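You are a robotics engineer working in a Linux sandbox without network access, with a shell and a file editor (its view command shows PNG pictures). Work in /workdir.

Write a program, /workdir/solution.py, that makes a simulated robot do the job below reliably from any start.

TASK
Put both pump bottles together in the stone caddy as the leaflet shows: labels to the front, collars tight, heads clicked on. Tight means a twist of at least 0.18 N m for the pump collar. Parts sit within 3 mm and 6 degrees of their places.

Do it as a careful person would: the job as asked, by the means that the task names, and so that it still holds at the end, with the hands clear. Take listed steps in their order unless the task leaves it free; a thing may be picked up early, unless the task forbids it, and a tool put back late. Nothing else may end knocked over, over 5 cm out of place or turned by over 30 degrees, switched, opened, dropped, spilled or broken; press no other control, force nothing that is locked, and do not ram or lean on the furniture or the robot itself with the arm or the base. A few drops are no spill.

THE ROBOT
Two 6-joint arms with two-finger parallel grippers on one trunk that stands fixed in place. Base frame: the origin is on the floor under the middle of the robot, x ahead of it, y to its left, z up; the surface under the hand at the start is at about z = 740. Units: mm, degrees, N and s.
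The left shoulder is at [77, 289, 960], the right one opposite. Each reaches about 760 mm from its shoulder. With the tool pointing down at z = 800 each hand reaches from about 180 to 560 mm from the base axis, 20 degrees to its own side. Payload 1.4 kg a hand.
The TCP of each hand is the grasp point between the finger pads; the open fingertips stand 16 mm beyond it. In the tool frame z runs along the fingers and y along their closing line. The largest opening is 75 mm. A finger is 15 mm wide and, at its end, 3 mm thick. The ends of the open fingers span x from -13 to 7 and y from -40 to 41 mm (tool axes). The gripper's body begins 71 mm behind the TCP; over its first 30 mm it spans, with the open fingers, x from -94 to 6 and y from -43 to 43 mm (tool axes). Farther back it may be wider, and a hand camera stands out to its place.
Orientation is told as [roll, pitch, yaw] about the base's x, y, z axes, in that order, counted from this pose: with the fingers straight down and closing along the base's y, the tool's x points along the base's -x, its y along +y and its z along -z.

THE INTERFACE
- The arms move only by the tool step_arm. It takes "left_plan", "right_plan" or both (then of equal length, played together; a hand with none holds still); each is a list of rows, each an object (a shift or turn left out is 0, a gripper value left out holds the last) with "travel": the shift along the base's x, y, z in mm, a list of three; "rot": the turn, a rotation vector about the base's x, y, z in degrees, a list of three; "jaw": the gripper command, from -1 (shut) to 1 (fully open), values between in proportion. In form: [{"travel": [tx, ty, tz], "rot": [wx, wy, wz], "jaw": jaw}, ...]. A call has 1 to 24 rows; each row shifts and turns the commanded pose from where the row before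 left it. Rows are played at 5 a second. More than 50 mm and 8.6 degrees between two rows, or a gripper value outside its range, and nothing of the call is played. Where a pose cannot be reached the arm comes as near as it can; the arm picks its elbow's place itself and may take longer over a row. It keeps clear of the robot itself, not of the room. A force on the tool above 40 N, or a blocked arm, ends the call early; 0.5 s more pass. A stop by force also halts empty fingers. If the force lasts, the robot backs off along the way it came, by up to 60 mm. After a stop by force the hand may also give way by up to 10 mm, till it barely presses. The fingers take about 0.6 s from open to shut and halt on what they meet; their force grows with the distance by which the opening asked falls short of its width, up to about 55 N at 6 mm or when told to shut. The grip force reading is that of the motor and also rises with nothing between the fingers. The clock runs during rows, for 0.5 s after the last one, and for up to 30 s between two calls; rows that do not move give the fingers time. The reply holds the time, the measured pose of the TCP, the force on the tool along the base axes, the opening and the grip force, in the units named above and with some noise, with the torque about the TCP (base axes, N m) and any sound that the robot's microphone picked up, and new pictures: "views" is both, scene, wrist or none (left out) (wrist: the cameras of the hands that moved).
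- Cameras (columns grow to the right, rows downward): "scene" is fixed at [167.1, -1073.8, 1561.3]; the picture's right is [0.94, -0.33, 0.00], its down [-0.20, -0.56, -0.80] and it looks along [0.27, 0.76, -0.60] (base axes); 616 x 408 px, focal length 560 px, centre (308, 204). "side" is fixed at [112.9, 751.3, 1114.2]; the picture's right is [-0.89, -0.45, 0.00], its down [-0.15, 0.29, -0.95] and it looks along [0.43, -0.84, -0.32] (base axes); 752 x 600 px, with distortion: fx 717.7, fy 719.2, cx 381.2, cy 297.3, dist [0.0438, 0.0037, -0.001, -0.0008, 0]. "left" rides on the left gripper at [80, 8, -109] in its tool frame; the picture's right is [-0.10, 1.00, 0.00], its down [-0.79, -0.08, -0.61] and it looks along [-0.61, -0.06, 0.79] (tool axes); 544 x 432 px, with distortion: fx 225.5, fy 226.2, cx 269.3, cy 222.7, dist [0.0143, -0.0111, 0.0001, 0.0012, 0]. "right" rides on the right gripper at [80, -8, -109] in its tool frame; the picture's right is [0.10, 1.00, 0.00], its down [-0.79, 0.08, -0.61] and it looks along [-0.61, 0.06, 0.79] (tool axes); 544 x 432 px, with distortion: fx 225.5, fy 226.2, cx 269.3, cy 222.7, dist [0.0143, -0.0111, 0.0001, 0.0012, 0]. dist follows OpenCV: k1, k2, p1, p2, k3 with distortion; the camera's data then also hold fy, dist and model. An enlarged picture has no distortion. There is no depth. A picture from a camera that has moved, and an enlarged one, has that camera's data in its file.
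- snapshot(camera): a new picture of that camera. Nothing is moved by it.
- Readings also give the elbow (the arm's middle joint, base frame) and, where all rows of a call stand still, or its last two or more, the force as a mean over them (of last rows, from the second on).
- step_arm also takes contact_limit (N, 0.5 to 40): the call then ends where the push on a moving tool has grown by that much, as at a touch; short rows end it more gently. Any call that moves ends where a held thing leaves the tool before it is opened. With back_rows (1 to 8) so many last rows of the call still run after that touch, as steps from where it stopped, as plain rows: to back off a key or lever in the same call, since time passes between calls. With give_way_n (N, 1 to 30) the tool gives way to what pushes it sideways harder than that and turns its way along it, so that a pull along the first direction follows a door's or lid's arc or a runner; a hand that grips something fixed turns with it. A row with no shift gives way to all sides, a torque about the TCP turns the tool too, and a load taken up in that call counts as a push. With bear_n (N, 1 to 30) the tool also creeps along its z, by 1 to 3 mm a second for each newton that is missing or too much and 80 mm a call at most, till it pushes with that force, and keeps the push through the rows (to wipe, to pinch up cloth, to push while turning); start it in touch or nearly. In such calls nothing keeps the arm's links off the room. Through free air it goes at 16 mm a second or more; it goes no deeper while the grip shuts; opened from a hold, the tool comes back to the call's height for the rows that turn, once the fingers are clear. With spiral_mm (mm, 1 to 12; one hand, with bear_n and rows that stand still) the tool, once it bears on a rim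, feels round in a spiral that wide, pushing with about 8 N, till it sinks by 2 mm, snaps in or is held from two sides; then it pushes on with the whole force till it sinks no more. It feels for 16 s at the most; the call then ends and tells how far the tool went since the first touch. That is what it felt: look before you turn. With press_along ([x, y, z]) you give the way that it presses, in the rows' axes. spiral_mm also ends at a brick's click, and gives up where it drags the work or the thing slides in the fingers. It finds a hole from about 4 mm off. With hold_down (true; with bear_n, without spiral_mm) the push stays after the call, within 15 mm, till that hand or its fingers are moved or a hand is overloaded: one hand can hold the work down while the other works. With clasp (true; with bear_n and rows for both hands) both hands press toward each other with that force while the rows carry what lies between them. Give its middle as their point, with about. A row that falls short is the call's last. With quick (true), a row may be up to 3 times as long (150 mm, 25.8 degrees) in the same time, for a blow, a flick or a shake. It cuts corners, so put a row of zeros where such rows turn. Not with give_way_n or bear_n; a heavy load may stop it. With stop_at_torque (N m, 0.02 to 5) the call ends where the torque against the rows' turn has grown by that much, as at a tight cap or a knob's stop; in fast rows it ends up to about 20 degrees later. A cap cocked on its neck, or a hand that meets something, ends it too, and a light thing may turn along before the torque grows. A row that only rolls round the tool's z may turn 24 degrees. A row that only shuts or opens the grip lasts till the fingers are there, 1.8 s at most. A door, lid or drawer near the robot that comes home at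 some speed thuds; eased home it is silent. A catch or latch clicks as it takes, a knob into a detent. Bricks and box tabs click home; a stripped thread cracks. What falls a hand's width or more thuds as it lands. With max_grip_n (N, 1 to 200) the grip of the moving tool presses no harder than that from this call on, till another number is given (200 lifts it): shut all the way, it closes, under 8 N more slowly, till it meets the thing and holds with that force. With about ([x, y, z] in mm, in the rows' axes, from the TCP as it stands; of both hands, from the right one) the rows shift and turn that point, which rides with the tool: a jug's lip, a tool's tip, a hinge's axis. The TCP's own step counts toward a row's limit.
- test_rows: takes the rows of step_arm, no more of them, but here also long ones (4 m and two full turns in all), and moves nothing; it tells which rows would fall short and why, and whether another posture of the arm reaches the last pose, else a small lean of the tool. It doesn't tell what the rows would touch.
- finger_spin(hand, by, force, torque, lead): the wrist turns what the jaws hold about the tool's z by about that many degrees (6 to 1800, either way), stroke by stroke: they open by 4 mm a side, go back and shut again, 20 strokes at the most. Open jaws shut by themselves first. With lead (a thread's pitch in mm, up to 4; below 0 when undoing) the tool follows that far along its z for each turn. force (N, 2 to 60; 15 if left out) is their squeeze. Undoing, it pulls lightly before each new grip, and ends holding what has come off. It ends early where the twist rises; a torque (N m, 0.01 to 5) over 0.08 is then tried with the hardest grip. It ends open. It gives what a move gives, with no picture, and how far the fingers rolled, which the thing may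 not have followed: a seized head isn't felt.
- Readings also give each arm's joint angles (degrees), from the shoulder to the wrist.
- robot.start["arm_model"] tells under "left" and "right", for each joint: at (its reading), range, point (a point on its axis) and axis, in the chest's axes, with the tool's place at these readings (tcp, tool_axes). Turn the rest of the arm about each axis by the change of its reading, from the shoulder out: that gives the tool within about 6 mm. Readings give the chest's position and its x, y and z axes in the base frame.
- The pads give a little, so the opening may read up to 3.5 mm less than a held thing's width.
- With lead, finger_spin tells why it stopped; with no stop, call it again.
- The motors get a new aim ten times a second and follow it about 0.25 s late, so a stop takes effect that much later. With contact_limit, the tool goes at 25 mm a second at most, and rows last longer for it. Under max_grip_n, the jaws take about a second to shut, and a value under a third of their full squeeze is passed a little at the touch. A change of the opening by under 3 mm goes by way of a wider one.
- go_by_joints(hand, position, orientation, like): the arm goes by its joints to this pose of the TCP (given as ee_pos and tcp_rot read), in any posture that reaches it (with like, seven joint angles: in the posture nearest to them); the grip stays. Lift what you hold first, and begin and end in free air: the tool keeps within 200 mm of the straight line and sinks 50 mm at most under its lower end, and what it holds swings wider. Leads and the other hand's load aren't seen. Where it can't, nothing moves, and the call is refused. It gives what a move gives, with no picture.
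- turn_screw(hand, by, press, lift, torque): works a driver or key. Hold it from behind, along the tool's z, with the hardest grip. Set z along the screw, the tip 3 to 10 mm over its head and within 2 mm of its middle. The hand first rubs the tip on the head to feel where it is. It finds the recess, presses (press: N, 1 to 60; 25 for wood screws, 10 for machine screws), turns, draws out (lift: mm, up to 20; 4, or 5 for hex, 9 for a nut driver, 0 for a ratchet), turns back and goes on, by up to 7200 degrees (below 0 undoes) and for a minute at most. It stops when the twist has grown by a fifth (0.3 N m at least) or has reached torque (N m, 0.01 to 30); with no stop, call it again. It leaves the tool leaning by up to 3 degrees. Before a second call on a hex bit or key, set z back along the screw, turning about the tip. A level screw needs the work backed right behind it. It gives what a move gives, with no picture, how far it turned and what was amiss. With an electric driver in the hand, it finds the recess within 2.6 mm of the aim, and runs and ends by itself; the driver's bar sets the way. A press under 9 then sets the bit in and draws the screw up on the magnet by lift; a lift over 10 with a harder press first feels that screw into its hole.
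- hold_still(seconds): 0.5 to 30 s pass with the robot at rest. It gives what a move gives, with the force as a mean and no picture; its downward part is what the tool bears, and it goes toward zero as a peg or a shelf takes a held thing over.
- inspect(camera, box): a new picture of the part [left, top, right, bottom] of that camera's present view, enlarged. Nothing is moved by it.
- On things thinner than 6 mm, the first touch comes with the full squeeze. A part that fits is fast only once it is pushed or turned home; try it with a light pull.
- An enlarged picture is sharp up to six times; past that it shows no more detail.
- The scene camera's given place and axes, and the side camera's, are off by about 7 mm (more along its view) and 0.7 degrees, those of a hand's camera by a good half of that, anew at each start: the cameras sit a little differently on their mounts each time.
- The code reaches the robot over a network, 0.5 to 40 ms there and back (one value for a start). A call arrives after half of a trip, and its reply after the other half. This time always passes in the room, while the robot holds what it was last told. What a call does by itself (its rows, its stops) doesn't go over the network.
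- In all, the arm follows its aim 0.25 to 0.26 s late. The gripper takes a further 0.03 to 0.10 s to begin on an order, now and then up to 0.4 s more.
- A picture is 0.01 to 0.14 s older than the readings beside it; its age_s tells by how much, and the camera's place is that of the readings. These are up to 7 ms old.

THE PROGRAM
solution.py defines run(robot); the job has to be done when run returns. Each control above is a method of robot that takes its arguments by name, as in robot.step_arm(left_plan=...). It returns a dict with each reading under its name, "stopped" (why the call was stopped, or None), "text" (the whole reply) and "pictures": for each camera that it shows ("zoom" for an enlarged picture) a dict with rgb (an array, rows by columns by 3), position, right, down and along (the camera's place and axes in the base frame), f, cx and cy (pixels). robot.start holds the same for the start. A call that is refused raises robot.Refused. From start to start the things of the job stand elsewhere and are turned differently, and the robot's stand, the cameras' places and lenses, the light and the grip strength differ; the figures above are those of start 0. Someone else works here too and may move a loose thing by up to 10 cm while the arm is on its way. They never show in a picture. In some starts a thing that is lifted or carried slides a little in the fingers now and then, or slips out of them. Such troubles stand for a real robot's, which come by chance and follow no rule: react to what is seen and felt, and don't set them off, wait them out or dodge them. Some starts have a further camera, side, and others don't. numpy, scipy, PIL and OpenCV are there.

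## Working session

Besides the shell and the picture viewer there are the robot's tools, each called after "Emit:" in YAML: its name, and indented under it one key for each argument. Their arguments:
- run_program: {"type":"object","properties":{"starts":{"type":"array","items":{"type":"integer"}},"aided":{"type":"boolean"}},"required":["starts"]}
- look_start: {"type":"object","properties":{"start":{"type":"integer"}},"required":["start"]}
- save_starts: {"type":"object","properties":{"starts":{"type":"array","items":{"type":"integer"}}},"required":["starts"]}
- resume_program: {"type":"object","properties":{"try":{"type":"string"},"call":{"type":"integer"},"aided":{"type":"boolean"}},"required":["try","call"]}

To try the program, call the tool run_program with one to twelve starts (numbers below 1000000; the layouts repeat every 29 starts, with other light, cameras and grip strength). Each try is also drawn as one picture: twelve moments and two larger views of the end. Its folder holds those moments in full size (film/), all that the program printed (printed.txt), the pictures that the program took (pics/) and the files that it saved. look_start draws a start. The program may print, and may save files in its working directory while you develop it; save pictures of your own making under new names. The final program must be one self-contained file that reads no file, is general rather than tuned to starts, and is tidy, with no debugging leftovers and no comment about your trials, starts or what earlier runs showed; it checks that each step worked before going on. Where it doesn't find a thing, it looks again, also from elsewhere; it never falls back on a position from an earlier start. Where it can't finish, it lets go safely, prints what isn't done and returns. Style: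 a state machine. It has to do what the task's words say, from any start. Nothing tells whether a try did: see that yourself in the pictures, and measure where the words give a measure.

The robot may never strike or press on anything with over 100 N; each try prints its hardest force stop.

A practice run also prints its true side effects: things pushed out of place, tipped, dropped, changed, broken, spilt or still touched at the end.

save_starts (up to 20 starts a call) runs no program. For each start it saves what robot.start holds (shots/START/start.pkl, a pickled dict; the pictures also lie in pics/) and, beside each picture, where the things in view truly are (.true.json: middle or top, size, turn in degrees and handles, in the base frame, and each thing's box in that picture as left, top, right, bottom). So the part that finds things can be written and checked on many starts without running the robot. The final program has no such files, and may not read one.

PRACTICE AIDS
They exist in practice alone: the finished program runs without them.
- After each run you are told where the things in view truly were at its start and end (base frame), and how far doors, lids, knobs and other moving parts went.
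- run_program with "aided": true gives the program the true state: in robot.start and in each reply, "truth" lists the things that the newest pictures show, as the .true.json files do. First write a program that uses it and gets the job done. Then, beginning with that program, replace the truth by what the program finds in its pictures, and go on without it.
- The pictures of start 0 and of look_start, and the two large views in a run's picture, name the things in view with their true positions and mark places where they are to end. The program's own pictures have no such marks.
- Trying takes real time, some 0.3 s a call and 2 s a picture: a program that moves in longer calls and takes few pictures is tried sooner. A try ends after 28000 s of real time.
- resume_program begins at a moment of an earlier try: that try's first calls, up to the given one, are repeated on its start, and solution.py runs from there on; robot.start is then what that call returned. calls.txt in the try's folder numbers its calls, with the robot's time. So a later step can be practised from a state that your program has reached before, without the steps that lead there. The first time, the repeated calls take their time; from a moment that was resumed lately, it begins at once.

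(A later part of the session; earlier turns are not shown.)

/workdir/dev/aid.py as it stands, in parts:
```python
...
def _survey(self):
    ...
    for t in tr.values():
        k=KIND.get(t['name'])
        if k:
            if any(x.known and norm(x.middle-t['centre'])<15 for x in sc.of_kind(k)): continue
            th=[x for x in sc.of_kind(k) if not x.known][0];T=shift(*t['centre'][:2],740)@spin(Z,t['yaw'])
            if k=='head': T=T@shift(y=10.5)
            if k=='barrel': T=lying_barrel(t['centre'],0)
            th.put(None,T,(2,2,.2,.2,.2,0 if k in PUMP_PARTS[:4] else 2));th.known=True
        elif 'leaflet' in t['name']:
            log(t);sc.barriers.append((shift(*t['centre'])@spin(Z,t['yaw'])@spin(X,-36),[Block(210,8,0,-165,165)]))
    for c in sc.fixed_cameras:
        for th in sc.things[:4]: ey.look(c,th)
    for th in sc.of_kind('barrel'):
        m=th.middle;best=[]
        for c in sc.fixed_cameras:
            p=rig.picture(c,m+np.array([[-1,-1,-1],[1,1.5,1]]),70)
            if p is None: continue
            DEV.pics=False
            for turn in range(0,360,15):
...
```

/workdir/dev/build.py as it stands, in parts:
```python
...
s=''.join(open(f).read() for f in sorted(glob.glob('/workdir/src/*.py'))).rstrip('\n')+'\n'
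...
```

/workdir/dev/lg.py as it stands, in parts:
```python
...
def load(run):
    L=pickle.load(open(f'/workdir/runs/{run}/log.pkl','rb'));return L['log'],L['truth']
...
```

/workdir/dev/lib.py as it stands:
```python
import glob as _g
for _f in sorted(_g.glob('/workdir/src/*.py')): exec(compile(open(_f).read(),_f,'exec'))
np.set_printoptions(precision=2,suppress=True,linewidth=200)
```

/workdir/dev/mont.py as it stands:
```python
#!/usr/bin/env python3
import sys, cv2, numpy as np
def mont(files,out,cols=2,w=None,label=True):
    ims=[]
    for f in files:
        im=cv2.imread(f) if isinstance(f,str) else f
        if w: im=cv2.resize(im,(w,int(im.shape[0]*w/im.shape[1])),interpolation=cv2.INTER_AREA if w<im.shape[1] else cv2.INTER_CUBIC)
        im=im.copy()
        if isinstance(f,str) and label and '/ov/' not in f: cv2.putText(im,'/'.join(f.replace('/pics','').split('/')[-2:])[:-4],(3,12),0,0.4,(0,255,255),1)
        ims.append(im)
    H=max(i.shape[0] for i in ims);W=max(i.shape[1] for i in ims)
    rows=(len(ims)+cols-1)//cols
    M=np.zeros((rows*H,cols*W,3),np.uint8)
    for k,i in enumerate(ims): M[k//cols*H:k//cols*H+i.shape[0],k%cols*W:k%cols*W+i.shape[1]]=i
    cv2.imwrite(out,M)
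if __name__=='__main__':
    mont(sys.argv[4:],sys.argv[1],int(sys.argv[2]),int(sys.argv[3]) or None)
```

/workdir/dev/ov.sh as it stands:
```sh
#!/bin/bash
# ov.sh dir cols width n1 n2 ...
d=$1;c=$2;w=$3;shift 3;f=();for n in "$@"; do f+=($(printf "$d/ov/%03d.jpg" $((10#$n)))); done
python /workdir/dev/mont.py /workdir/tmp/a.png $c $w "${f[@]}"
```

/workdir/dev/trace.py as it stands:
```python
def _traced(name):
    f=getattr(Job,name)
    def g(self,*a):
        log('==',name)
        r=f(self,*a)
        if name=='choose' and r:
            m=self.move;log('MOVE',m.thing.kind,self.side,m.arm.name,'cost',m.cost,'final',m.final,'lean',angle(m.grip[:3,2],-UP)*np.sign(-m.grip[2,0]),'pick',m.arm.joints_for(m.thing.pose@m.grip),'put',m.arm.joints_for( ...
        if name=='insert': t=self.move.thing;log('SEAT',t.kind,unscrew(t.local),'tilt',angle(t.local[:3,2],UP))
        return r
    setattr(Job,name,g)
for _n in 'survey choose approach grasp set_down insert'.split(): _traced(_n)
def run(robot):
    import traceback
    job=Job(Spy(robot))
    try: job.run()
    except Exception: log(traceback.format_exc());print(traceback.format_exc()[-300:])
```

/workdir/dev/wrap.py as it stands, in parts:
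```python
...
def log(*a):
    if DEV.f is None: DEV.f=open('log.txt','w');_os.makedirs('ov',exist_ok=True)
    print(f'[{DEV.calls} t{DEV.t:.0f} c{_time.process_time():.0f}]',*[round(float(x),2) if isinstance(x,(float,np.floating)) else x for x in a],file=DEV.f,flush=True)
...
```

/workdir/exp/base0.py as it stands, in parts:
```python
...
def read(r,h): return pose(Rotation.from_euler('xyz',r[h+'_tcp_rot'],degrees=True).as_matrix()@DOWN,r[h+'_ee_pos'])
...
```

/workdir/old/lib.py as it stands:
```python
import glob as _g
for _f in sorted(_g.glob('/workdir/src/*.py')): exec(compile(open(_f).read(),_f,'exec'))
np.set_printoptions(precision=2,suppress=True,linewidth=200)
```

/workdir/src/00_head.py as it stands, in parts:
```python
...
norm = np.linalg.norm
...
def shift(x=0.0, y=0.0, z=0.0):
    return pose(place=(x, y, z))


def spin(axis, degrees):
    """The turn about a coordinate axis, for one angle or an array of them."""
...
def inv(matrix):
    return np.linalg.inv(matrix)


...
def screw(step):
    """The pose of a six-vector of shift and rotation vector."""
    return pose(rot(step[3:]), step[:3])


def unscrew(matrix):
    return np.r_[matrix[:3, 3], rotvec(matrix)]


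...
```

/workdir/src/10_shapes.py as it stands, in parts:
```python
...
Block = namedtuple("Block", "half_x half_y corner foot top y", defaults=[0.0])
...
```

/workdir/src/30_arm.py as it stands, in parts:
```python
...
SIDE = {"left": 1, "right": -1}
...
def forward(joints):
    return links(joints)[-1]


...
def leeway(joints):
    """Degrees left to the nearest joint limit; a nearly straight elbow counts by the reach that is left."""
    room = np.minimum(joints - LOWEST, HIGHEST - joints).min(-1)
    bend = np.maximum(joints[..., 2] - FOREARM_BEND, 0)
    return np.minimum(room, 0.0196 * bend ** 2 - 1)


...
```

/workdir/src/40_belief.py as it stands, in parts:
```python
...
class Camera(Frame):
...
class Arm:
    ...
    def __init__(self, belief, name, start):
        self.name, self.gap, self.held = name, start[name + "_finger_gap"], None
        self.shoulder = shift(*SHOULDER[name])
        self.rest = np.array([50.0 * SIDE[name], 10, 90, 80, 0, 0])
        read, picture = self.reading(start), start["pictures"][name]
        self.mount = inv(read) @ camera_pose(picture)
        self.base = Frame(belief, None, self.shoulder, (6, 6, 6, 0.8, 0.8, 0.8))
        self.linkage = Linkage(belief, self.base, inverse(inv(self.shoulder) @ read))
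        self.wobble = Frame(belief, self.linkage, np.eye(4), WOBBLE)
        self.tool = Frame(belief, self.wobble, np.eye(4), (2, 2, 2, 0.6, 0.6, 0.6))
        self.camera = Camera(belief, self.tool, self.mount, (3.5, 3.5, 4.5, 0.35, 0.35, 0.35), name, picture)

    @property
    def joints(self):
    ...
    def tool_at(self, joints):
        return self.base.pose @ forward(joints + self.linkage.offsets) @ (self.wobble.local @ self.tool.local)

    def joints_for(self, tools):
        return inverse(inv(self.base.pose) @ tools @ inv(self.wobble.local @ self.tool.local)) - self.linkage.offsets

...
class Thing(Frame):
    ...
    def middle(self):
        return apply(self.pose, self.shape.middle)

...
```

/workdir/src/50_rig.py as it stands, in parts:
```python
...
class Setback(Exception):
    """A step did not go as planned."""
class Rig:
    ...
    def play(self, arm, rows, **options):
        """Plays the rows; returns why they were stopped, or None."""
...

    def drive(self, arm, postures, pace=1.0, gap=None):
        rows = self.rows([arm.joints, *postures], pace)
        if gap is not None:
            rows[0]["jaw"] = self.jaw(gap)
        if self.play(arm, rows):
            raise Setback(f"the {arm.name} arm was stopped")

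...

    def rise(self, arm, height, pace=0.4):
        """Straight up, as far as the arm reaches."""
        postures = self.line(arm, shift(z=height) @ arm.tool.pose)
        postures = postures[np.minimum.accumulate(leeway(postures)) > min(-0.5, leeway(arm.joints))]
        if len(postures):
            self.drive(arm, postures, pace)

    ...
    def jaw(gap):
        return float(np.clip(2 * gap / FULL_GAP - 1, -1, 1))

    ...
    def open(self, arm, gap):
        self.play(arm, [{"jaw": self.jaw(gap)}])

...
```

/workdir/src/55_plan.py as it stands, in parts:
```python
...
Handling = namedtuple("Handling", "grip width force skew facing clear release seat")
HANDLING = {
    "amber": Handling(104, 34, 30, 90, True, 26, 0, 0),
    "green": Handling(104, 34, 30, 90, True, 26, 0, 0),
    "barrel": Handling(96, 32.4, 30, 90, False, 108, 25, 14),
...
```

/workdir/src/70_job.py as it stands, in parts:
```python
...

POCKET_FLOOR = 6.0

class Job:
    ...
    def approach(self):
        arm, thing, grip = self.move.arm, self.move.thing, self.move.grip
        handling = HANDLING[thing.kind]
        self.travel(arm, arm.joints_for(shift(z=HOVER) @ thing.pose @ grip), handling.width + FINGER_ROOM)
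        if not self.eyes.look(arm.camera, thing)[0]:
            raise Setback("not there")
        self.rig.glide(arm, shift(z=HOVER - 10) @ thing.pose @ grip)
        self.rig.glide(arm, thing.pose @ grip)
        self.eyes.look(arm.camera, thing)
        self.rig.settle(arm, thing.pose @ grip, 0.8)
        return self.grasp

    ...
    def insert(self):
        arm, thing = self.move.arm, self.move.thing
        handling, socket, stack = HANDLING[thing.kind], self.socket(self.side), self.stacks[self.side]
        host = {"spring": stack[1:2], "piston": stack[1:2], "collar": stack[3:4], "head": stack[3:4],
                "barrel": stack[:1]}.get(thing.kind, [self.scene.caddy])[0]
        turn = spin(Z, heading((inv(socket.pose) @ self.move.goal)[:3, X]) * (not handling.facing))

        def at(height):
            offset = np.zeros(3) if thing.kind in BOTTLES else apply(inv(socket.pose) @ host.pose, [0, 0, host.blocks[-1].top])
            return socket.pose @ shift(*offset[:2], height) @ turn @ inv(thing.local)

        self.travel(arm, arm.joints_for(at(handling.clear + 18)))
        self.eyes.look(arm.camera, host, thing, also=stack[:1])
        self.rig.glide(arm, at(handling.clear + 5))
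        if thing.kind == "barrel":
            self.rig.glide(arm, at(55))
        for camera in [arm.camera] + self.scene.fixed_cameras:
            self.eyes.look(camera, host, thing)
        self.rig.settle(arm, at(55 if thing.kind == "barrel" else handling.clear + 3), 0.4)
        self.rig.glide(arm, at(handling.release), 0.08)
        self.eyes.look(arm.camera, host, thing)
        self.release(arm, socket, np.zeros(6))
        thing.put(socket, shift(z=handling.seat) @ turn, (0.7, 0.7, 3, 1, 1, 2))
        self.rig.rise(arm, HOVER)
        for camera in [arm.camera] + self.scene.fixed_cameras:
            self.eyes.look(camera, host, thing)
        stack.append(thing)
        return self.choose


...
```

```bash
cd /workdir; python - <<'E'
import pickle,numpy as np,glob
np.set_printoptions(precision=2,suppress=True,linewidth=200,formatter={'float':lambda x:f'{x:5.2f}'})
for f in sorted(glob.glob('runs/008*/log.pkl'))[:1]:
    L=pickle.load(open(f,'rb'));p=None
    for h,tag,c,r,j,F in L[:36]:
        if p is not None: print(tag[:3],'dc',(c-p[0]).clip(-9,9),'dr',(r-p[1]).clip(-9,9),'lag',c-r,[round(x) for x in F[:3]])
        p=c,r
for f in sorted(glob.glob('runs/008*/log.pkl')):
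    L=pickle.load(open(f,'rb'))
    for h in('left','right'):
        E=np.array([c-r for hh,t,c,r,j,F in L if hh==h]);print(f,h,E.min(0),E.max(0))
E
```

```text
big dc [ 0.24  5.41 -5.69  8.97 -7.53 -4.60] dr [ 0.23  4.98 -5.31  8.51 -7.30 -4.27] lag [-0.05  0.28 -0.25  0.27 -0.21 -0.30] [-6, 1, -1]
wai dc [ 0.00  0.00  0.00  0.00  0.00  0.00] dr [-0.02  0.15 -0.04  0.20 -0.02 -0.12] lag [-0.03  0.13 -0.21  0.06 -0.19 -0.17] [1, 0, 1]
wai dc [ 0.00  0.00  0.00  0.00  0.00  0.00] dr [ 0.00  0.00  0.00  0.00  0.00  0.00] lag [-0.03  0.13 -0.21  0.06 -0.19 -0.17] [2, 0, 1]
big dc [ 6.32 -6.50  6.49 -9.00  9.00  6.89] dr [ 6.24 -6.36  6.26 -9.00  9.00  6.54] lag [ 0.04 -0.01  0.02 -0.30  0.21  0.18] [4, 1, 2]
wai dc [ 0.00  0.00  0.00  0.00  0.00  0.00] dr [-0.03  0.06 -0.09  0.02 -0.02 -0.02] lag [ 0.08 -0.07  0.12 -0.32  0.23  0.20] [-1, 0, -1]
wai dc [ 0.00  0.00  0.00  0.00  0.00  0.00] dr [ 0.00  0.00  0.00  0.00  0.00  0.00] lag [ 0.08 -0.07  0.12 -0.32  0.23  0.20] [-1, 0, 0]
big dc [-9.00  4.55 -3.94  8.52 -9.00 -8.10] dr [-9.00  4.56 -4.10  8.35 -9.00 -7.59] lag [-0.02 -0.08  0.28 -0.15 -0.07 -0.31] [0, 0, -1]
big dc [-2.53 -6.31  7.15 -3.46  9.00  9.00] dr [-2.58 -5.93  6.76 -3.04  9.00  9.00] lag [ 0.03 -0.47  0.67 -0.57  0.41  0.23] [4, 0, 0]
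cre dc [ 0.06  0.06  0.08  0.25  0.25  0.30] dr [ 0.12 -0.16  0.31 -0.10  0.53  0.32] lag [-0.03 -0.25  0.44 -0.22  0.13  0.21] [5, -1, 0]
cre dc [ 0.06  0.06  0.08  0.25  0.25  0.30] dr [-0.03 -0.36  0.90 -0.33  0.09  0.20] lag [ 0.06  0.17 -0.38  0.36  0.29  0.31] [6, -2, 2]
cre dc [ 0.06  0.06  0.08  0.25  0.25  0.30] dr [-0.05  0.27 -0.50  0.62  0.03  0.33] lag [ 0.18 -0.03  0.20 -0.01  0.51  0.28] [-3, 1, 0]
cre dc [ 0.06  0.06  0.08  0.25  0.25  0.30] dr [ 0.26  0.15 -0.03  0.42  0.57  0.40] lag [-0.03 -0.12  0.31 -0.19  0.18  0.19] [5, -2, 2]
cre dc [ 0.06  0.06  0.08  0.25  0.25  0.30] dr [-0.05  0.03  0.07  0.33  0.06  0.24] lag [ 0.08 -0.10  0.32 -0.26  0.38  0.24] [-3, 0, 0]
cre dc [ 0.06  0.06  0.08  0.25  0.25  0.30] dr [ 0.16 -0.05  0.57 -0.21  0.55  0.06] lag [-0.02  0.02 -0.17  0.20  0.07  0.49] [2, -1, 0]
cre dc [ 0.06  0.06  0.08  0.25  0.25  0.30] dr [ 0.03  0.18 -0.32  0.61  0.11  0.60] lag [ 0.01 -0.11  0.23 -0.16  0.21  0.19] [-2, 0, 0]
cre dc [-0.06 -0.06 -0.08 -0.25 -0.25 -0.30] dr [ 0.02 -0.16  0.25 -0.44  0.04  0.01] lag [-0.07 -0.01 -0.10  0.04 -0.08 -0.13] [3, -1, 0]
cre dc [-0.06 -0.06 -0.08 -0.25 -0.25 -0.30] dr [-0.07 -0.06 -0.11 -0.22 -0.13 -0.52] lag [-0.06 -0.01 -0.07  0.01 -0.20  0.09] [1, 0, 1]
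cre dc [-0.06 -0.06 -0.08 -0.25 -0.25 -0.30] dr [-0.14 -0.05 -0.14 -0.23 -0.36 -0.10] lag [ 0.02 -0.02 -0.01 -0.02 -0.09 -0.12] [-5, 0, -2]
cre dc [-0.06 -0.06 -0.08 -0.25 -0.25 -0.30] dr [ 0.06  0.05 -0.10 -0.34 -0.07 -0.41] lag [-0.11 -0.13  0.01  0.07 -0.27 -0.01] [-1, 0, 0]
cre dc [-0.06 -0.06 -0.08 -0.25 -0.25 -0.30] dr [-0.15 -0.11 -0.23 -0.09 -0.64 -0.16] lag [-0.02 -0.08  0.16 -0.10  0.13 -0.15] [4, 1, 1]
cre dc [-0.06 -0.06 -0.08 -0.25 -0.25 -0.30] dr [-0.04 -0.04  0.21 -0.41 -0.04 -0.37] lag [-0.04 -0.10 -0.12  0.06 -0.08 -0.08] [-2, 1, -2]
cre dc [-0.06 -0.06 -0.08 -0.25 -0.25 -0.30] dr [ 0.00 -0.05 -0.29 -0.07  0.07 -0.40] lag [-0.10 -0.11  0.09 -0.11 -0.40  0.02] [2, 0, 1]
cre dc [ 0.06  0.06  0.08  0.25  0.25  0.30] dr [-0.03  0.19 -0.40  0.64 -0.02  0.10] lag [-0.01 -0.24  0.57 -0.51 -0.13  0.23] [-4, 0, 0]
cre dc [ 0.06  0.06  0.08  0.25  0.25  0.30] dr [ 0.11 -0.11  0.64 -0.32  0.22  0.41] lag [-0.07 -0.07  0.01  0.06 -0.10  0.12] [3, 0, 1]
cre dc [ 0.06  0.06  0.08  0.25  0.25  0.30] dr [-0.07  0.09 -0.20  0.48 -0.03  0.23] lag [ 0.06 -0.11  0.29 -0.17  0.18  0.19] [-1, 0, 2]
cre dc [ 0.06  0.06  0.08  0.25  0.25  0.30] dr [ 0.01 -0.02  0.18  0.23  0.01  0.30] lag [ 0.11 -0.02  0.19 -0.15  0.43  0.19] [-5, 2, -2]
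cre dc [ 0.06  0.06  0.08  0.25  0.25  0.30] dr [ 0.15  0.13 -0.06  0.40  0.50  0.19] lag [ 0.02 -0.09  0.33 -0.30  0.17  0.30] [-2, 0, 0]
cre dc [ 0.06  0.06  0.08  0.25  0.25  0.30] dr [-0.03 -0.06  0.59 -0.18  0.06  0.14] lag [ 0.12  0.02 -0.18  0.13  0.36  0.46] [6, 0, 1]
cre dc [ 0.06  0.06  0.08  0.25  0.25  0.30] dr [ 0.14  0.10 -0.31  0.67  0.47  0.55] lag [ 0.04 -0.01  0.21 -0.29  0.14  0.21] [-5, 0, -2]
mid dc [ 0.92  0.45  0.08 -1.34 -2.04  2.82] dr [ 0.99  0.53 -0.00 -1.30 -1.67  2.61] lag [-0.03 -0.09  0.30 -0.33 -0.23  0.42] [3, -1, 1]
mid dc [ 0.03 -0.77  0.25  1.66  0.68  2.50] dr [ 0.12 -0.75  0.60  1.03  0.53  2.75] lag [-0.12 -0.11 -0.06  0.31 -0.08  0.17] [2, 0, 0]
mid dc [-0.92  0.06 -0.08 -2.63  0.85  2.12] dr [-0.90  0.08 -0.29 -2.23  0.77  2.20] lag [-0.14 -0.13  0.15 -0.09  0.00  0.09] [6, 0, 2]
mid dc [ 0.19 -0.48  0.68  0.06  0.07  1.52] dr [ 0.12 -0.42  0.83 -0.21  0.19  1.30] lag [-0.07 -0.18 -0.00  0.18 -0.12  0.31] [1, 0, -2]
mid dc [-0.70  0.64  0.37  1.72 -1.85  1.81] dr [-0.73  0.44  0.32  1.78 -1.88  1.81] lag [-0.05  0.01  0.05  0.12 -0.09  0.31] [4, 0, 0]
mid dc [-0.62 -0.84  0.71  2.17  2.26 -0.17] dr [-0.59 -0.76  0.80  2.14  2.16 -0.01] lag [-0.08 -0.07 -0.04  0.14  0.01  0.15] [0, 0, 0]
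runs/008_start0/log.pkl left [-0.14 -0.47 -0.38 -0.57 -0.40 -0.31] [ 0.18  0.28  0.67  0.36  0.51  0.49]
runs/008_start0/log.pkl right [-0.17 -0.32 -0.44 -0.63 -0.40 -0.38] [ 0.12  0.33  0.63  0.40  0.33  0.43]
runs/008_start5/log.pkl left [-0.31 -0.29 -0.61 -0.39 -0.57 -0.28] [ 0.13  0.34  0.38  0.66  0.33  0.44]
runs/008_start5/log.pkl right [-0.17 -0.24 -0.44 -0.59 -0.36 -0.39] [ 0.06  0.30  0.62  0.43  0.28  0.26]
runs/008_start9/log.pkl left [-0.33 -0.38 -1.39 -0.58 -0.58 -0.35] [ 0.16  0.92  0.62  0.84  0.49  0.45]
runs/008_start9/log.pkl right [-0.28 -0.45 -0.42 -0.40 -0.46 -0.56] [ 0.16  0.28  0.80  0.75  0.38  0.36]
```

```bash
cd /workdir; cat > tmp/s.py <<'E'
exec(open('/workdir/dev/lib.py').read())
import pickle,glob
np.set_printoptions(formatter={'float':lambda x:f'{x:4.1f}'})
Ls=[pickle.load(open(f,'rb')) for f in sorted(glob.glob('runs/008*/log.pkl'))]
for i in range(36):
    print(Ls[0][i][1][:3],*[(forward(L[k][3])-forward(L[k][2]))[:3,3] for L in Ls for k in(i,i+36)])
E
python tmp/s.py
```

```text
go [-0.2  0.5 -0.6] [-1.8  0.4 -0.0] [ 0.0  2.1 -0.6] [-1.2  0.0 -0.7] [-2.7 -1.1  0.1] [ 2.3 -0.9  0.8]
big [ 0.1  0.1  1.0] [ 0.8  1.1 -1.4] [ 0.1 -0.2  0.5] [ 1.0  1.2 -0.8] [ 0.2 -0.1  1.8] [ 1.9  0.7 -1.4]
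wai [-0.6 -0.1 -0.1] [ 1.0  1.1 -0.9] [ 0.2 -0.1  0.6] [ 0.9  1.2 -0.8] [ 0.1 -0.1  1.6] [ 1.9  0.7 -1.5]
wai [-0.6 -0.1 -0.1] [ 0.9  0.8 -0.7] [ 0.2 -0.1  0.6] [ 0.9  1.2 -0.7] [ 0.1 -0.1  1.5] [ 1.9  0.7 -1.5]
big [-1.0 -0.0 -0.6] [-0.1 -0.1  0.1] [-0.9 -0.1 -1.4] [ 0.1 -0.0  0.2] [-1.4  1.4 -2.5] [ 0.4  0.2 -0.0]
wai [-0.7 -0.2 -0.6] [ 0.0  0.1  0.1] [-1.0 -0.0 -1.5] [ 0.0 -0.0  0.3] [-1.4  1.4 -2.5] [ 0.3  0.2 -0.1]
wai [-0.7 -0.2 -0.6] [ 0.0  0.1  0.1] [-1.0  0.1 -1.6] [ 0.0 -0.0  0.3] [-1.4  1.4 -2.4] [ 0.3  0.2 -0.1]
big [ 0.5  0.2  0.8] [-0.4  0.7 -0.8] [ 0.8  0.2  0.2] [-0.5  0.3 -0.6] [ 0.0 -0.7  2.2] [-1.4  0.2 -1.9]
big [ 0.6  0.7 -0.5] [ 0.8  0.5  1.0] [-0.3  0.3 -1.8] [ 0.9  1.6  1.2] [ 0.5  0.4 -0.9] [ 1.0  0.7  1.1]
cre [ 0.9  0.3  0.3] [ 0.7  0.8  0.3] [-0.5  0.3 -1.3] [ 0.1  1.8 -0.2] [-0.3 -0.5 -0.4] [ 0.2  1.3  1.2]
cre [-0.3  0.2 -0.4] [ 0.0  0.3 -0.6] [-0.1  0.3 -0.7] [-0.2  1.3 -0.0] [-0.0  0.5 -0.5] [ 0.5  0.9  1.0]
cre [ 0.6 -0.2  1.0] [ 0.2  0.8 -0.0] [-0.1  0.2  0.3] [ 0.5  0.8  1.2] [ 0.1 -0.2 -0.5] [ 0.4  0.9  1.1]
cre [ 0.5  0.6  0.6] [-0.2  0.2  0.8] [-0.5  0.6 -1.0] [ 0.3  0.6 -0.5] [ 0.5  0.6  0.5] [ 0.4 -0.1  1.2]
cre [ 0.2  0.2  0.8] [ 0.7  0.2  0.9] [ 0.1  0.5 -0.1] [-0.1  0.4 -0.1] [-0.4  0.1  0.1] [ 0.7  0.6  0.9]
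cre [-0.1  0.0 -0.6] [-0.1  0.1  0.4] [ 0.2  0.3 -0.3] [-0.2  0.6 -0.1] [ 0.2  0.5 -0.3] [ 0.6  0.5  1.4]
cre [ 0.3  0.4  0.3] [ 0.0 -0.1  0.7] [-0.9  0.4 -1.4] [ 0.5  0.7  0.5] [-0.2  1.3 -1.4] [ 0.3  0.1  0.7]
cre [-0.2  0.4 -0.6] [ 0.1 -0.2  0.4] [-1.3  0.0 -1.5] [-0.6  0.0 -0.2] [-0.6  1.0 -1.5] [-0.2  0.3 -0.4]
cre [-0.3 -0.1 -0.6] [-0.4 -0.3 -0.3] [-0.7 -0.2 -0.4] [-0.9  0.7 -0.7] [-1.3  0.6 -1.2] [ 0.1  1.0  0.4]
cre [-0.1 -0.3 -0.3] [ 0.5 -0.2  1.0] [-1.1 -0.0 -1.6] [-1.1  0.5 -0.9] [ 0.6  0.2  0.6] [-0.3  1.0 -0.0]
cre [ 0.3  0.1 -1.0] [-0.8 -0.3 -0.6] [-0.8  0.1 -0.5] [-1.2  0.2 -1.0] [ 0.5  0.7  0.4] [ 0.7  1.5  1.6]
cre [ 0.4  0.6  0.2] [-0.6  0.1 -0.3] [-0.8 -0.0 -0.7] [-0.4  0.3 -0.1] [ 1.4  1.7 -0.3] [ 0.2  1.8  0.7]
cre [-0.2  0.1 -1.5] [-0.5 -0.2 -1.0] [-0.3 -0.2 -0.5] [-0.6  0.8 -0.6] [ 0.4  0.4 -1.3] [-0.4  1.1 -0.4]
cre [-0.0 -0.4 -0.7] [-0.9 -0.2 -0.7] [-0.3  0.0 -0.6] [ 0.6  0.7  0.2] [ 0.4  0.8 -0.6] [-0.3  1.0 -0.2]
cre [ 0.3 -0.5  0.6] [-0.7  0.5 -0.4] [-0.2 -0.6  0.1] [ 0.4  1.1  0.7] [ 0.3  1.3 -0.5] [ 0.1  1.1 -0.9]
cre [ 0.3  0.2 -0.5] [ 0.6 -0.2  0.3] [ 0.5 -0.3  0.3] [ 0.6  0.6  0.5] [ 1.4  1.7  0.4] [ 0.9  2.0  0.8]
cre [ 0.4 -0.1  0.6] [ 0.4  0.1 -0.2] [-0.5  0.1 -0.1] [ 0.2  0.3  0.4] [ 0.1  1.8 -1.0] [ 0.7  1.5  0.3]
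cre [ 0.1  0.2  0.8] [-0.1  0.6 -0.3] [-0.9  0.2 -0.6] [ 0.5  0.2  0.7] [-0.6  1.6 -0.8] [ 1.2  1.0 -0.0]
cre [ 0.1  0.1  0.8] [ 0.5  0.2  0.4] [-0.5 -0.3  0.2] [ 0.4  0.8  0.2] [-1.4  0.8 -1.0] [ 0.7  1.0 -0.3]
cre [-0.4 -0.2 -0.6] [ 0.4  0.1  1.1] [-0.2  0.1  0.4] [-0.2  0.9 -0.4] [-0.1  1.0  0.6] [ 1.0  0.7 -0.7]
cre [-0.3 -0.0  0.7] [ 0.0  0.4  0.3] [ 0.1 -0.1  0.8] [-0.5  0.5 -1.1] [-0.7  2.0 -0.8] [ 1.3  0.1 -0.6]
mid [-0.2 -0.7  0.4] [-0.6  0.1 -1.7] [-1.2 -0.8  0.6] [-1.0 -0.2 -0.8] [-1.2 -0.3  0.5] [-0.4 -0.2 -1.5]
mid [ 0.9  0.6 -0.8] [-1.7 -0.6 -1.0] [ 0.1  0.2 -1.5] [ 0.1 -0.6  0.1] [ 1.3  1.2 -1.5] [-0.5 -1.1 -1.8]
mid [ 0.3  1.1 -0.3] [ 0.3  1.4  0.5] [-1.1  0.8 -0.8] [ 0.8  1.6  0.4] [-0.2  1.1  0.0] [ 0.6  1.8  0.5]
mid [ 0.6 -0.0 -1.2] [-0.9 -0.7  0.1] [-0.5  0.3 -1.2] [-0.4  0.6  0.5] [-0.2  0.1 -1.0] [-0.1  0.4  0.5]
mid [ 0.5 -0.1  0.5] [-0.3 -1.0 -0.9] [ 0.3  0.4  0.2] [-0.4  0.0 -1.6] [ 0.4 -0.8  0.1] [-1.3  0.1 -0.8]
mid [ 0.3  0.5 -0.6] [-0.4 -0.1 -0.8] [-0.4  0.3 -0.9] [-0.4  0.4 -0.7] [ 0.3  0.1 -0.1] [-0.7  0.3 -2.2]
```

```bash
cd /workdir; tail -3 runs/007_start0/calls.txt | cut -c1-300; cat > solution.py <<'E'
import cv2
def run(robot):
    for k in range(10):
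        r=robot.step_arm(left_plan=[{'travel':[0,0,-3]}])
        p=robot.inspect(camera='side',box=[300,190,500,350]);cv2.imwrite(f'z{k}.png',p['pictures']['zoom']['rgb'][...,::-1])
        print(r['left_ee_pos'],r['left_contact_force'],r['left_finger_gap'],r['stopped'],[(t['centre'],t['tilt'],t['yaw']) for t in p['truth'] if 'dish' in t['name']])
E
```

```text
62 53.4 s step_arm
63 54.1 s step_arm
64 56.3 s step_arm
```

Emit:
resume_program:
  try: "007_start0"
  call: 63
  aided: true

```text
start 0: the program ran to its end; ended at 62 s after 20 calls; force stops 0; side effects: fp dish is still touched; picture: runs/009_start0/film.png
truly, at the start (base frame, mm): stone caddy middle [503.0, -45.0, 756.0], turned -111.0 degrees; hand wash bottle middle [620.0, 161.0, 794.0], turned -94.0 degrees; pump barrel middle [330.0, -395.0, 751.0], turned -19.0 degrees; pump spring middle [547.0, -380.0, 753.0], turned 36.0 degrees; pump piston middle [497.0, -222.0, 764.0], turned 51.0 degrees; dish soap bottle middle [575.0, 246.0, 794.0], turned -108.0 degrees; pump barrel middle [344.0, -174.0, 752.0], turned 158.0 degrees; pump spring middle [696.0, -201.0, 753.0], turned -99.0 degrees; pump piston middle [694.0, -71.0, 764.0], turned 157.0 degrees; pump collar middle [323.0, 46.0, 755.0], turned -71.0 degrees; pump head middle [487.0, 177.0, 752.0], turned 162.0 degrees; pump collar middle [380.0, 134.0, 755.0], turned -58.0 degrees; pump head middle [388.0, 331.0, 752.0], turned -85.0 degrees; pump stand middle [572.0, -265.0, 778.0], turned -90.0 degrees
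truly, at the end (base frame, mm): stone caddy middle [503.0, -45.0, 756.0], turned -111.0 degrees; hand wash bottle middle [522.0, 4.0, 802.0], turned -111.0 degrees; pump barrel middle [330.0, -395.0, 751.0], turned -19.0 degrees; pump spring middle [547.0, -380.0, 753.0], turned 36.0 degrees; pump piston middle [497.0, -222.0, 764.0], turned 51.0 degrees; dish soap bottle middle [485.0, -94.0, 802.0], turned -113.0 degrees; pump barrel middle [344.0, -174.0, 752.0], turned 158.0 degrees; pump spring middle [696.0, -201.0, 753.0], turned -99.0 degrees; pump piston middle [694.0, -71.0, 764.0], turned 157.0 degrees; pump collar middle [323.0, 46.0, 755.0], turned -71.0 degrees; pump head middle [487.0, 177.0, 752.0], turned 162.0 degrees; pump collar middle [380.0, 134.0, 755.0], turned -58.0 degrees; pump head middle [388.0, 331.0, 752.0], turned -85.0 degrees; pump stand middle [572.0, -265.0, 778.0], turned -90.0 degrees; leaflet middle [870.0, -63.0, 873.0], turned -93.0 degrees
[481.5, -87.5, 879.4] [0.9, -0.4, -0.1] 31.7 None [([483.0, -92.0, 824.0], 0, -111.0)]
[481.6, -88.6, 878.1] [1.4, -0.3, 0.8] 31.6 None [([484.0, -93.0, 822.0], 0, -113.0)]
[481.8, -88.9, 875.3] [1.9, -1.0, 1.0] 31.6 None [([485.0, -93.0, 820.0], 0, -113.0)]
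[482.0, -88.5, 872.4] [1.0, -0.1, 1.1] 31.6 None [([485.0, -93.0, 817.0], 0, -113.0)]
[482.5, -88.8, 868.0] [-5.9, 7.0, -0.6] 31.6 None [([485.0, -93.0, 813.0], 0, -113.0)]
[482.3, -88.3, 865.8] [0.3, -1.4, 1.5] 31.6 None [([485.0, -93.0, 810.0], 0, -113.0)]
[482.1, -88.8, 863.5] [3.6, -3.5, -0.4] 31.6 None [([485.0, -93.0, 808.0], 0, -113.0)]
[482.0, -88.7, 860.8] [0.5, 0.4, 0.8] 31.6 None [([485.0, -93.0, 805.0], 0, -113.0)]
[482.2, -88.9, 857.7] [3.8, -3.3, 3.1] 31.6 None [([485.0, -93.0, 802.0], 0, -113.0)]
[483.5, -88.7, 856.7] [2.7, -3.7, 4.6] 31.6 None [([485.0, -94.0, 802.0], 1, -113.0)]
```

```bash
cd /workdir; cat > dev/sub.py <<'E'
def sub(f,*pairs):
    f='/workdir/'+f;s=open(f).read()
    for a,b in zip(pairs[::2],pairs[1::2]):
        assert s.count(a)==1,(f,s.count(a),a[:70]);s=s.replace(a,b)
    open(f,'w').write(s)
def between(f,a,b,new):
    """replace from marker a up to (not including) marker b"""
    f='/workdir/'+f;s=open(f).read();assert s.count(a)==1,(f,s.count(a),a);i=s.index(a);j=s.index(b,i+len(a)) if b else len(s)
    open(f,'w').write(s[:i]+new+s[j:])
E
cat > dev/L <<'E'
#!/bin/bash
# L run_start [regex] : compact log
sed -E 's/(left|right) joints allow a turn about the tool.s z of: \[[^]]*\]//; s/ +/ /g' /workdir/runs/$1/log.txt | grep -E "${2:-.}" | cut -c1-${W:-210}
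E
chmod +x dev/L; export PYTHONPATH=/workdir/dev; python - <<'E'
from sub import *
sub('src/40_belief.py',"        self.camera = Camera(belief, self.tool, self.mount, (3.5, 3.5, 4.5, 0.35, 0.35, 0.35), name, picture)\n","        self.camera = Camera(belief, self.tool, self.mount, (3.5, 3.5, 4.5, 0.35, 0.35, 0.35), name, picture)\n        self.aim = self.joints\n",
"np.array([50.0 * SIDE[name], 10, 90, 80, 0, 0])","np.array([10.0 * SIDE[name], -20, 115, 75, 0, 0])")
between('src/50_rig.py',"    def drive(self","    def rise(self",'''    def drive(self, arm, postures, pace=1.0, gap=None, touching=False, **options):
        """Moves the aim through the postures. In free air, where the arm comes to rest shows where it is aiming."""
        rows = self.rows([arm.aim, *postures], pace)
        if gap is not None:
            rows[0]["jaw"] = self.jaw(gap)
        stopped = self.play(arm, rows, **options)
        arm.aim = postures[-1] + (1 if stopped else 0 if touching else 0.4) * (arm.joints - postures[-1])
        if stopped and not touching:
            raise Setback(f"the {arm.name} arm was stopped")
        return stopped

    @staticmethod
    def line(arm, goal):
        """Postures that take the tool straight to the goal."""
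        start = arm.tool_at(arm.aim)
        step = unscrew(inv(start) @ goal)
        parts = np.linspace(0, 1, 2 + int(norm(step) / 12))[1:]
        return arm.joints_for(np.array([start @ screw(part * step) for part in parts]))

    def glide(self, arm, goal, pace=0.35, **options):
        postures = self.line(arm, goal)
        if leeway(postures).min() < -2:
            raise Setback(f"the {arm.name} arm does not reach")
        return self.drive(arm, postures, pace, **options)

    def settle(self, arm, goal, pace=0.35):
        """Glides to the goal, and makes up for what the joints' friction holds back."""
        for _ in range(4):
            self.glide(arm, goal, pace)
            if norm((arm.tool.pose - goal)[:3, 3]) < 1.2:
                return

''')
sub('src/50_rig.py',"shift(z=height) @ arm.tool.pose)","shift(z=height) @ arm.tool_at(arm.aim))")
sub('src/70_job.py',"POCKET_FLOOR = 6.0","POCKET_FLOOR = 8.0","self.rig.settle(arm, thing.pose @ grip, 0.8)","self.rig.settle(arm, thing.pose @ grip)",
"handling.clear + 3), 0.4)","handling.clear + 3))","self.rig.glide(arm, at(handling.release), 0.08)","self.rig.glide(arm, at(handling.release), 0.06, touching=True)",
"at(handling.clear + 5)","at(handling.clear + 7)")
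sub('src/55_plan.py','"amber": Handling(104, 34, 30, 90, True, 26, 0, 0)','"amber": Handling(103.5, 34, 45, 90, True, 24, 0, 0)','"green": Handling(104, 34, 30, 90, True, 26, 0, 0)','"green": Handling(103.5, 34, 45, 90, True, 24, 0, 0)')
sub('dev/aid.py',"        elif 'leaflet' in t['name']:\n            log(t);sc.barriers.append((shift(*t['centre'])@spin(Z,t['yaw'])@spin(X,-36),[Block(210,8,0,-165,165)]))\n",
"    sc.barriers.append((shift(sc.things[1].middle[0]+220,-100,873)@spin(Z,-90)@spin(X,-36),[Block(300,8,0,-165,165)]))\n")
E
python dev/build.py dev/wrap.py dev/aid.py dev/trace.py
```

```text
1398 lines
```

Emit:
run_program:
  starts: [0]
  aided: true

```text
start 0: the program ran to its end; ended at 135 s after 151 calls; force stops 0; side effects: none; picture: runs/010_start0/film.png
truly, at the start (base frame, mm): stone caddy middle [503.0, -45.0, 756.0], turned -111.0 degrees; hand wash bottle middle [620.0, 161.0, 794.0], turned -94.0 degrees; pump barrel middle [330.0, -395.0, 751.0], turned -19.0 degrees; pump spring middle [547.0, -380.0, 753.0], turned 36.0 degrees; pump piston middle [497.0, -222.0, 764.0], turned 51.0 degrees; dish soap bottle middle [575.0, 246.0, 794.0], turned -108.0 degrees; pump barrel middle [344.0, -174.0, 752.0], turned 158.0 degrees; pump spring middle [696.0, -201.0, 753.0], turned -99.0 degrees; pump piston middle [694.0, -71.0, 764.0], turned 157.0 degrees; pump collar middle [323.0, 46.0, 755.0], turned -71.0 degrees; pump head middle [487.0, 177.0, 752.0], turned 162.0 degrees; pump collar middle [380.0, 134.0, 755.0], turned -58.0 degrees; pump head middle [388.0, 331.0, 752.0], turned -85.0 degrees; pump stand middle [572.0, -265.0, 778.0], turned -90.0 degrees
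truly, at the end (base frame, mm): stone caddy middle [503.0, -45.0, 756.0], turned -111.0 degrees; hand wash bottle middle [522.0, 4.0, 802.0], turned -110.0 degrees; pump barrel middle [521.0, 3.0, 815.0], turned 138.0 degrees; pump spring middle [485.0, -95.0, 843.0], turned -30.0 degrees; pump piston middle [497.0, -222.0, 764.0], turned 51.0 degrees; dish soap bottle middle [484.0, -94.0, 802.0], turned -112.0 degrees; pump barrel middle [485.0, -94.0, 815.0], turned 79.0 degrees; pump spring middle [696.0, -201.0, 753.0], turned -99.0 degrees; pump piston middle [694.0, -71.0, 764.0], turned 157.0 degrees; pump collar middle [323.0, 46.0, 755.0], turned -71.0 degrees; pump head middle [487.0, 177.0, 752.0], turned 162.0 degrees; pump collar middle [380.0, 134.0, 755.0], turned -58.0 degrees; pump head middle [388.0, 331.0, 752.0], turned -85.0 degrees; pump stand middle [572.0, -265.0, 778.0], turned -90.0 degrees; leaflet middle [870.0, -63.0, 873.0], turned -93.0 degrees
l last):
  File "solution.py", line 1396, in run
    try: job.run()
         ~~~~~~~^^
  File "solution.py", line 1190, in run
    state = state()
  File "solution.py", line 1386, in g
    r=f(self,*a)
  File "solution.py", line 1213, in choose
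    raise Setback("no way")
<run_path>.Setback: no way
```

```bash
cd /workdir; dev/L 010_start0 "MOVE|SEAT|STOP|Setback|Error|grip_n"
```

```text
[21 t14 c5] MOVE amber amber left cost 1.94 final True lean 37.5 pick [-15.3 50.8 67.4 27.6 -10.7 -20.1] put [-34.6 43.2 79. 23.9 -12.2 -22.3]
[29 t23 c5] left 1 rows [0 0 0] {'max_grip_n': 45} -> [620.6 163.6 846.5] F [ 7. -1.7 2.3] T [0.04, 0.14, -0.02] gap 31.4 42.9 
[48 t36 c5] SEAT amber [-0.7 0.5 1. -0.2 -0.2 0.6] tilt 0.29
[48 t36 c6] MOVE green green left cost 1.94 final True lean 37.5 pick [-4.2 36.9 91.5 15.5 4.8 0.4] put [-45.4 53.6 58.9 36.4 -18. -31.7]
[57 t44 c6] left 1 rows [0 0 0] {'max_grip_n': 45} -> [572.8 248.5 846.8] F [ 4.8 -0.8 2.2] T [0.11, 0.15, 0.03] gap 31.7 43.1 
[74 t57 c6] SEAT green [-0.3 0.9 1.6 0.4 0.1 -0.5] tilt 0.39
[74 t57 c6] MOVE barrel amber right cost 2.34 final True lean 52.5 pick [-50.7 42.3 114.3 39.2 -27.1 59.5] put [ 31.3 36. 102.1 -11.3 -6.5 -1.3]
[82 t68 c7] right 1 rows [0 0 0] {'max_grip_n': 30} -> [ 309.8 -448. 760.4] F [ 0.2 -0.1 0.2] T [0.06, -0.01, -0.02] gap 31.1 26.0 
[103 t88 c7] SEAT barrel [ 0. 0. 14. -0. -0. -120.] tilt 0.0
[103 t88 c7] MOVE barrel green right cost 2.88 final True lean 67.5 pick [ 38. 50. 88.7 53.8 8.4 -25.7] put [ 42.6 31. 118.2 -16.5 56.6 43.3]
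[110 t96 c7] right 1 rows [0 0 0] {'max_grip_n': 30} -> [ 355.9 -131.7 763.1] F [0.5 1.4 0. ] T [0.01, -0.04, -0.02] gap 30.8 26.6 
[127 t111 c8] SEAT barrel [ -0.5 -0.3 13.9 0.4 -1. -180. ] tilt 0.67
[127 t111 c8] MOVE spring green right cost 1.72 final True lean 22.5 pick [-12.7 62. 58.1 61.8 -21.2 -95.2] put [26.1 42.4 94.3 18.8 -0.2 1.9]
[134 t120 c8] right 1 rows [0 0 0] {'max_grip_n': 10} -> [ 542.7 -388.2 770.4] F [0.7 0. 0.3] T [-0.03, 0.0, 0.02] gap 16.2 8.1 
[151 t135 c9] SEAT spring [ 0. 0. 80. 0. 0. 90.] tilt 0.0
 raise Setback("no way")
<run_path>.Setback: no way
```

```bash
cd /workdir; dev/L 010_start0 "fit .*(barrel|spring)" | tail -24 | awk '{print $5}' | xargs dev/ov.sh runs/010_start0 6 300;  dev/L 010_start0 "(barrel|spring) at" | tail -18
```

```text
[118 t105 c8] barrel at [482.3 -93.4 860.2] tilt 0.2 yaw 68.7 TRUE d=[0.3 0.6 1.2] tilt 0 yaw 80.0
[122 t109 c8] barrel at [484.2 -93.4 829.1] tilt 0.6 yaw 68.3 TRUE d=[ 0.2 -0.4 1.1] tilt 1 yaw 79.0
[126 t111 c8] barrel at [485. -93.6 816.3] tilt 0.2 yaw 68.5 TRUE d=[0. 0.4 1.3] tilt 0 yaw 79.0
[127 t111 c8] barrel at [485.6 -92.7 815.8] tilt 0.4 yaw 68.6 TRUE d=[0.6 1.3 0.8] tilt 0 yaw 79.0
[129 t116 c8] spring at [ 546.4 -379.3 753. ] tilt 0.0 yaw 36.0 TRUE d=[-0.6 0.7 0. ] tilt 0 yaw 36.0
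[132 t118 c8] spring at [ 546.5 -379.7 753. ] tilt 0.0 yaw 36.0 TRUE d=[-0.5 0.3 0. ] tilt 0 yaw 36.0
[136 t122 c8] spring at [ 545.3 -379.2 792.4] tilt 0.8 yaw 35.9 TRUE d=[-0.7 0.8 0.4] tilt 0 yaw 37.0
[139 t129 c8] barrel at [485.7 -92.8 815.8] tilt 0.4 yaw 68.7 TRUE d=[0.7 1.2 0.8] tilt 0 yaw 79.0
[139 t129 c9] spring at [485.8 -93.3 900. ] tilt 0.7 yaw -21.5 TRUE d=[0.8 0.7 1. ] tilt 1 yaw -21.0
[141 t130 c9] barrel at [485.7 -92.7 815.8] tilt 0.4 yaw 68.7 TRUE d=[0.7 1.3 0.8] tilt 0 yaw 79.0
[141 t130 c9] spring at [485.6 -92.8 889.3] tilt 0.5 yaw -21.4 TRUE d=[0.6 1.2 1.3] tilt 1 yaw -21.0
[142 t130 c9] barrel at [485.7 -92.7 815.8] tilt 0.3 yaw 68.7 TRUE d=[0.7 1.3 0.8] tilt 0 yaw 79.0
[142 t130 c9] spring at [485.6 -92.8 889. ] tilt 0.5 yaw -21.4 TRUE d=[0.6 1.2 1. ] tilt 1 yaw -21.0
[143 t130 c9] barrel at [485.8 -92.6 815.8] tilt 0.3 yaw 68.7 TRUE d=[0.8 1.4 0.8] tilt 0 yaw 79.0
[146 t133 c9] spring at [485.8 -92.3 872.5] tilt 0.5 yaw -21.4 TRUE d=[0.8 1.7 0.5] tilt 1 yaw -21.0
[149 t135 c9] barrel at [485.8 -92.5 815.8] tilt 0.3 yaw 68.8 TRUE d=[0.8 1.5 0.8] tilt 0 yaw 79.0
[150 t135 c9] barrel at [485.7 -92.5 815.7] tilt 0.3 yaw 68.8 TRUE d=[0.7 1.5 0.7] tilt 0 yaw 79.0
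[151 t135 c9] barrel at [485.8 -92.5 815.8] tilt 0.3 yaw 68.8 TRUE d=[0.8 1.5 0.8] tilt 0 yaw 79.0
```

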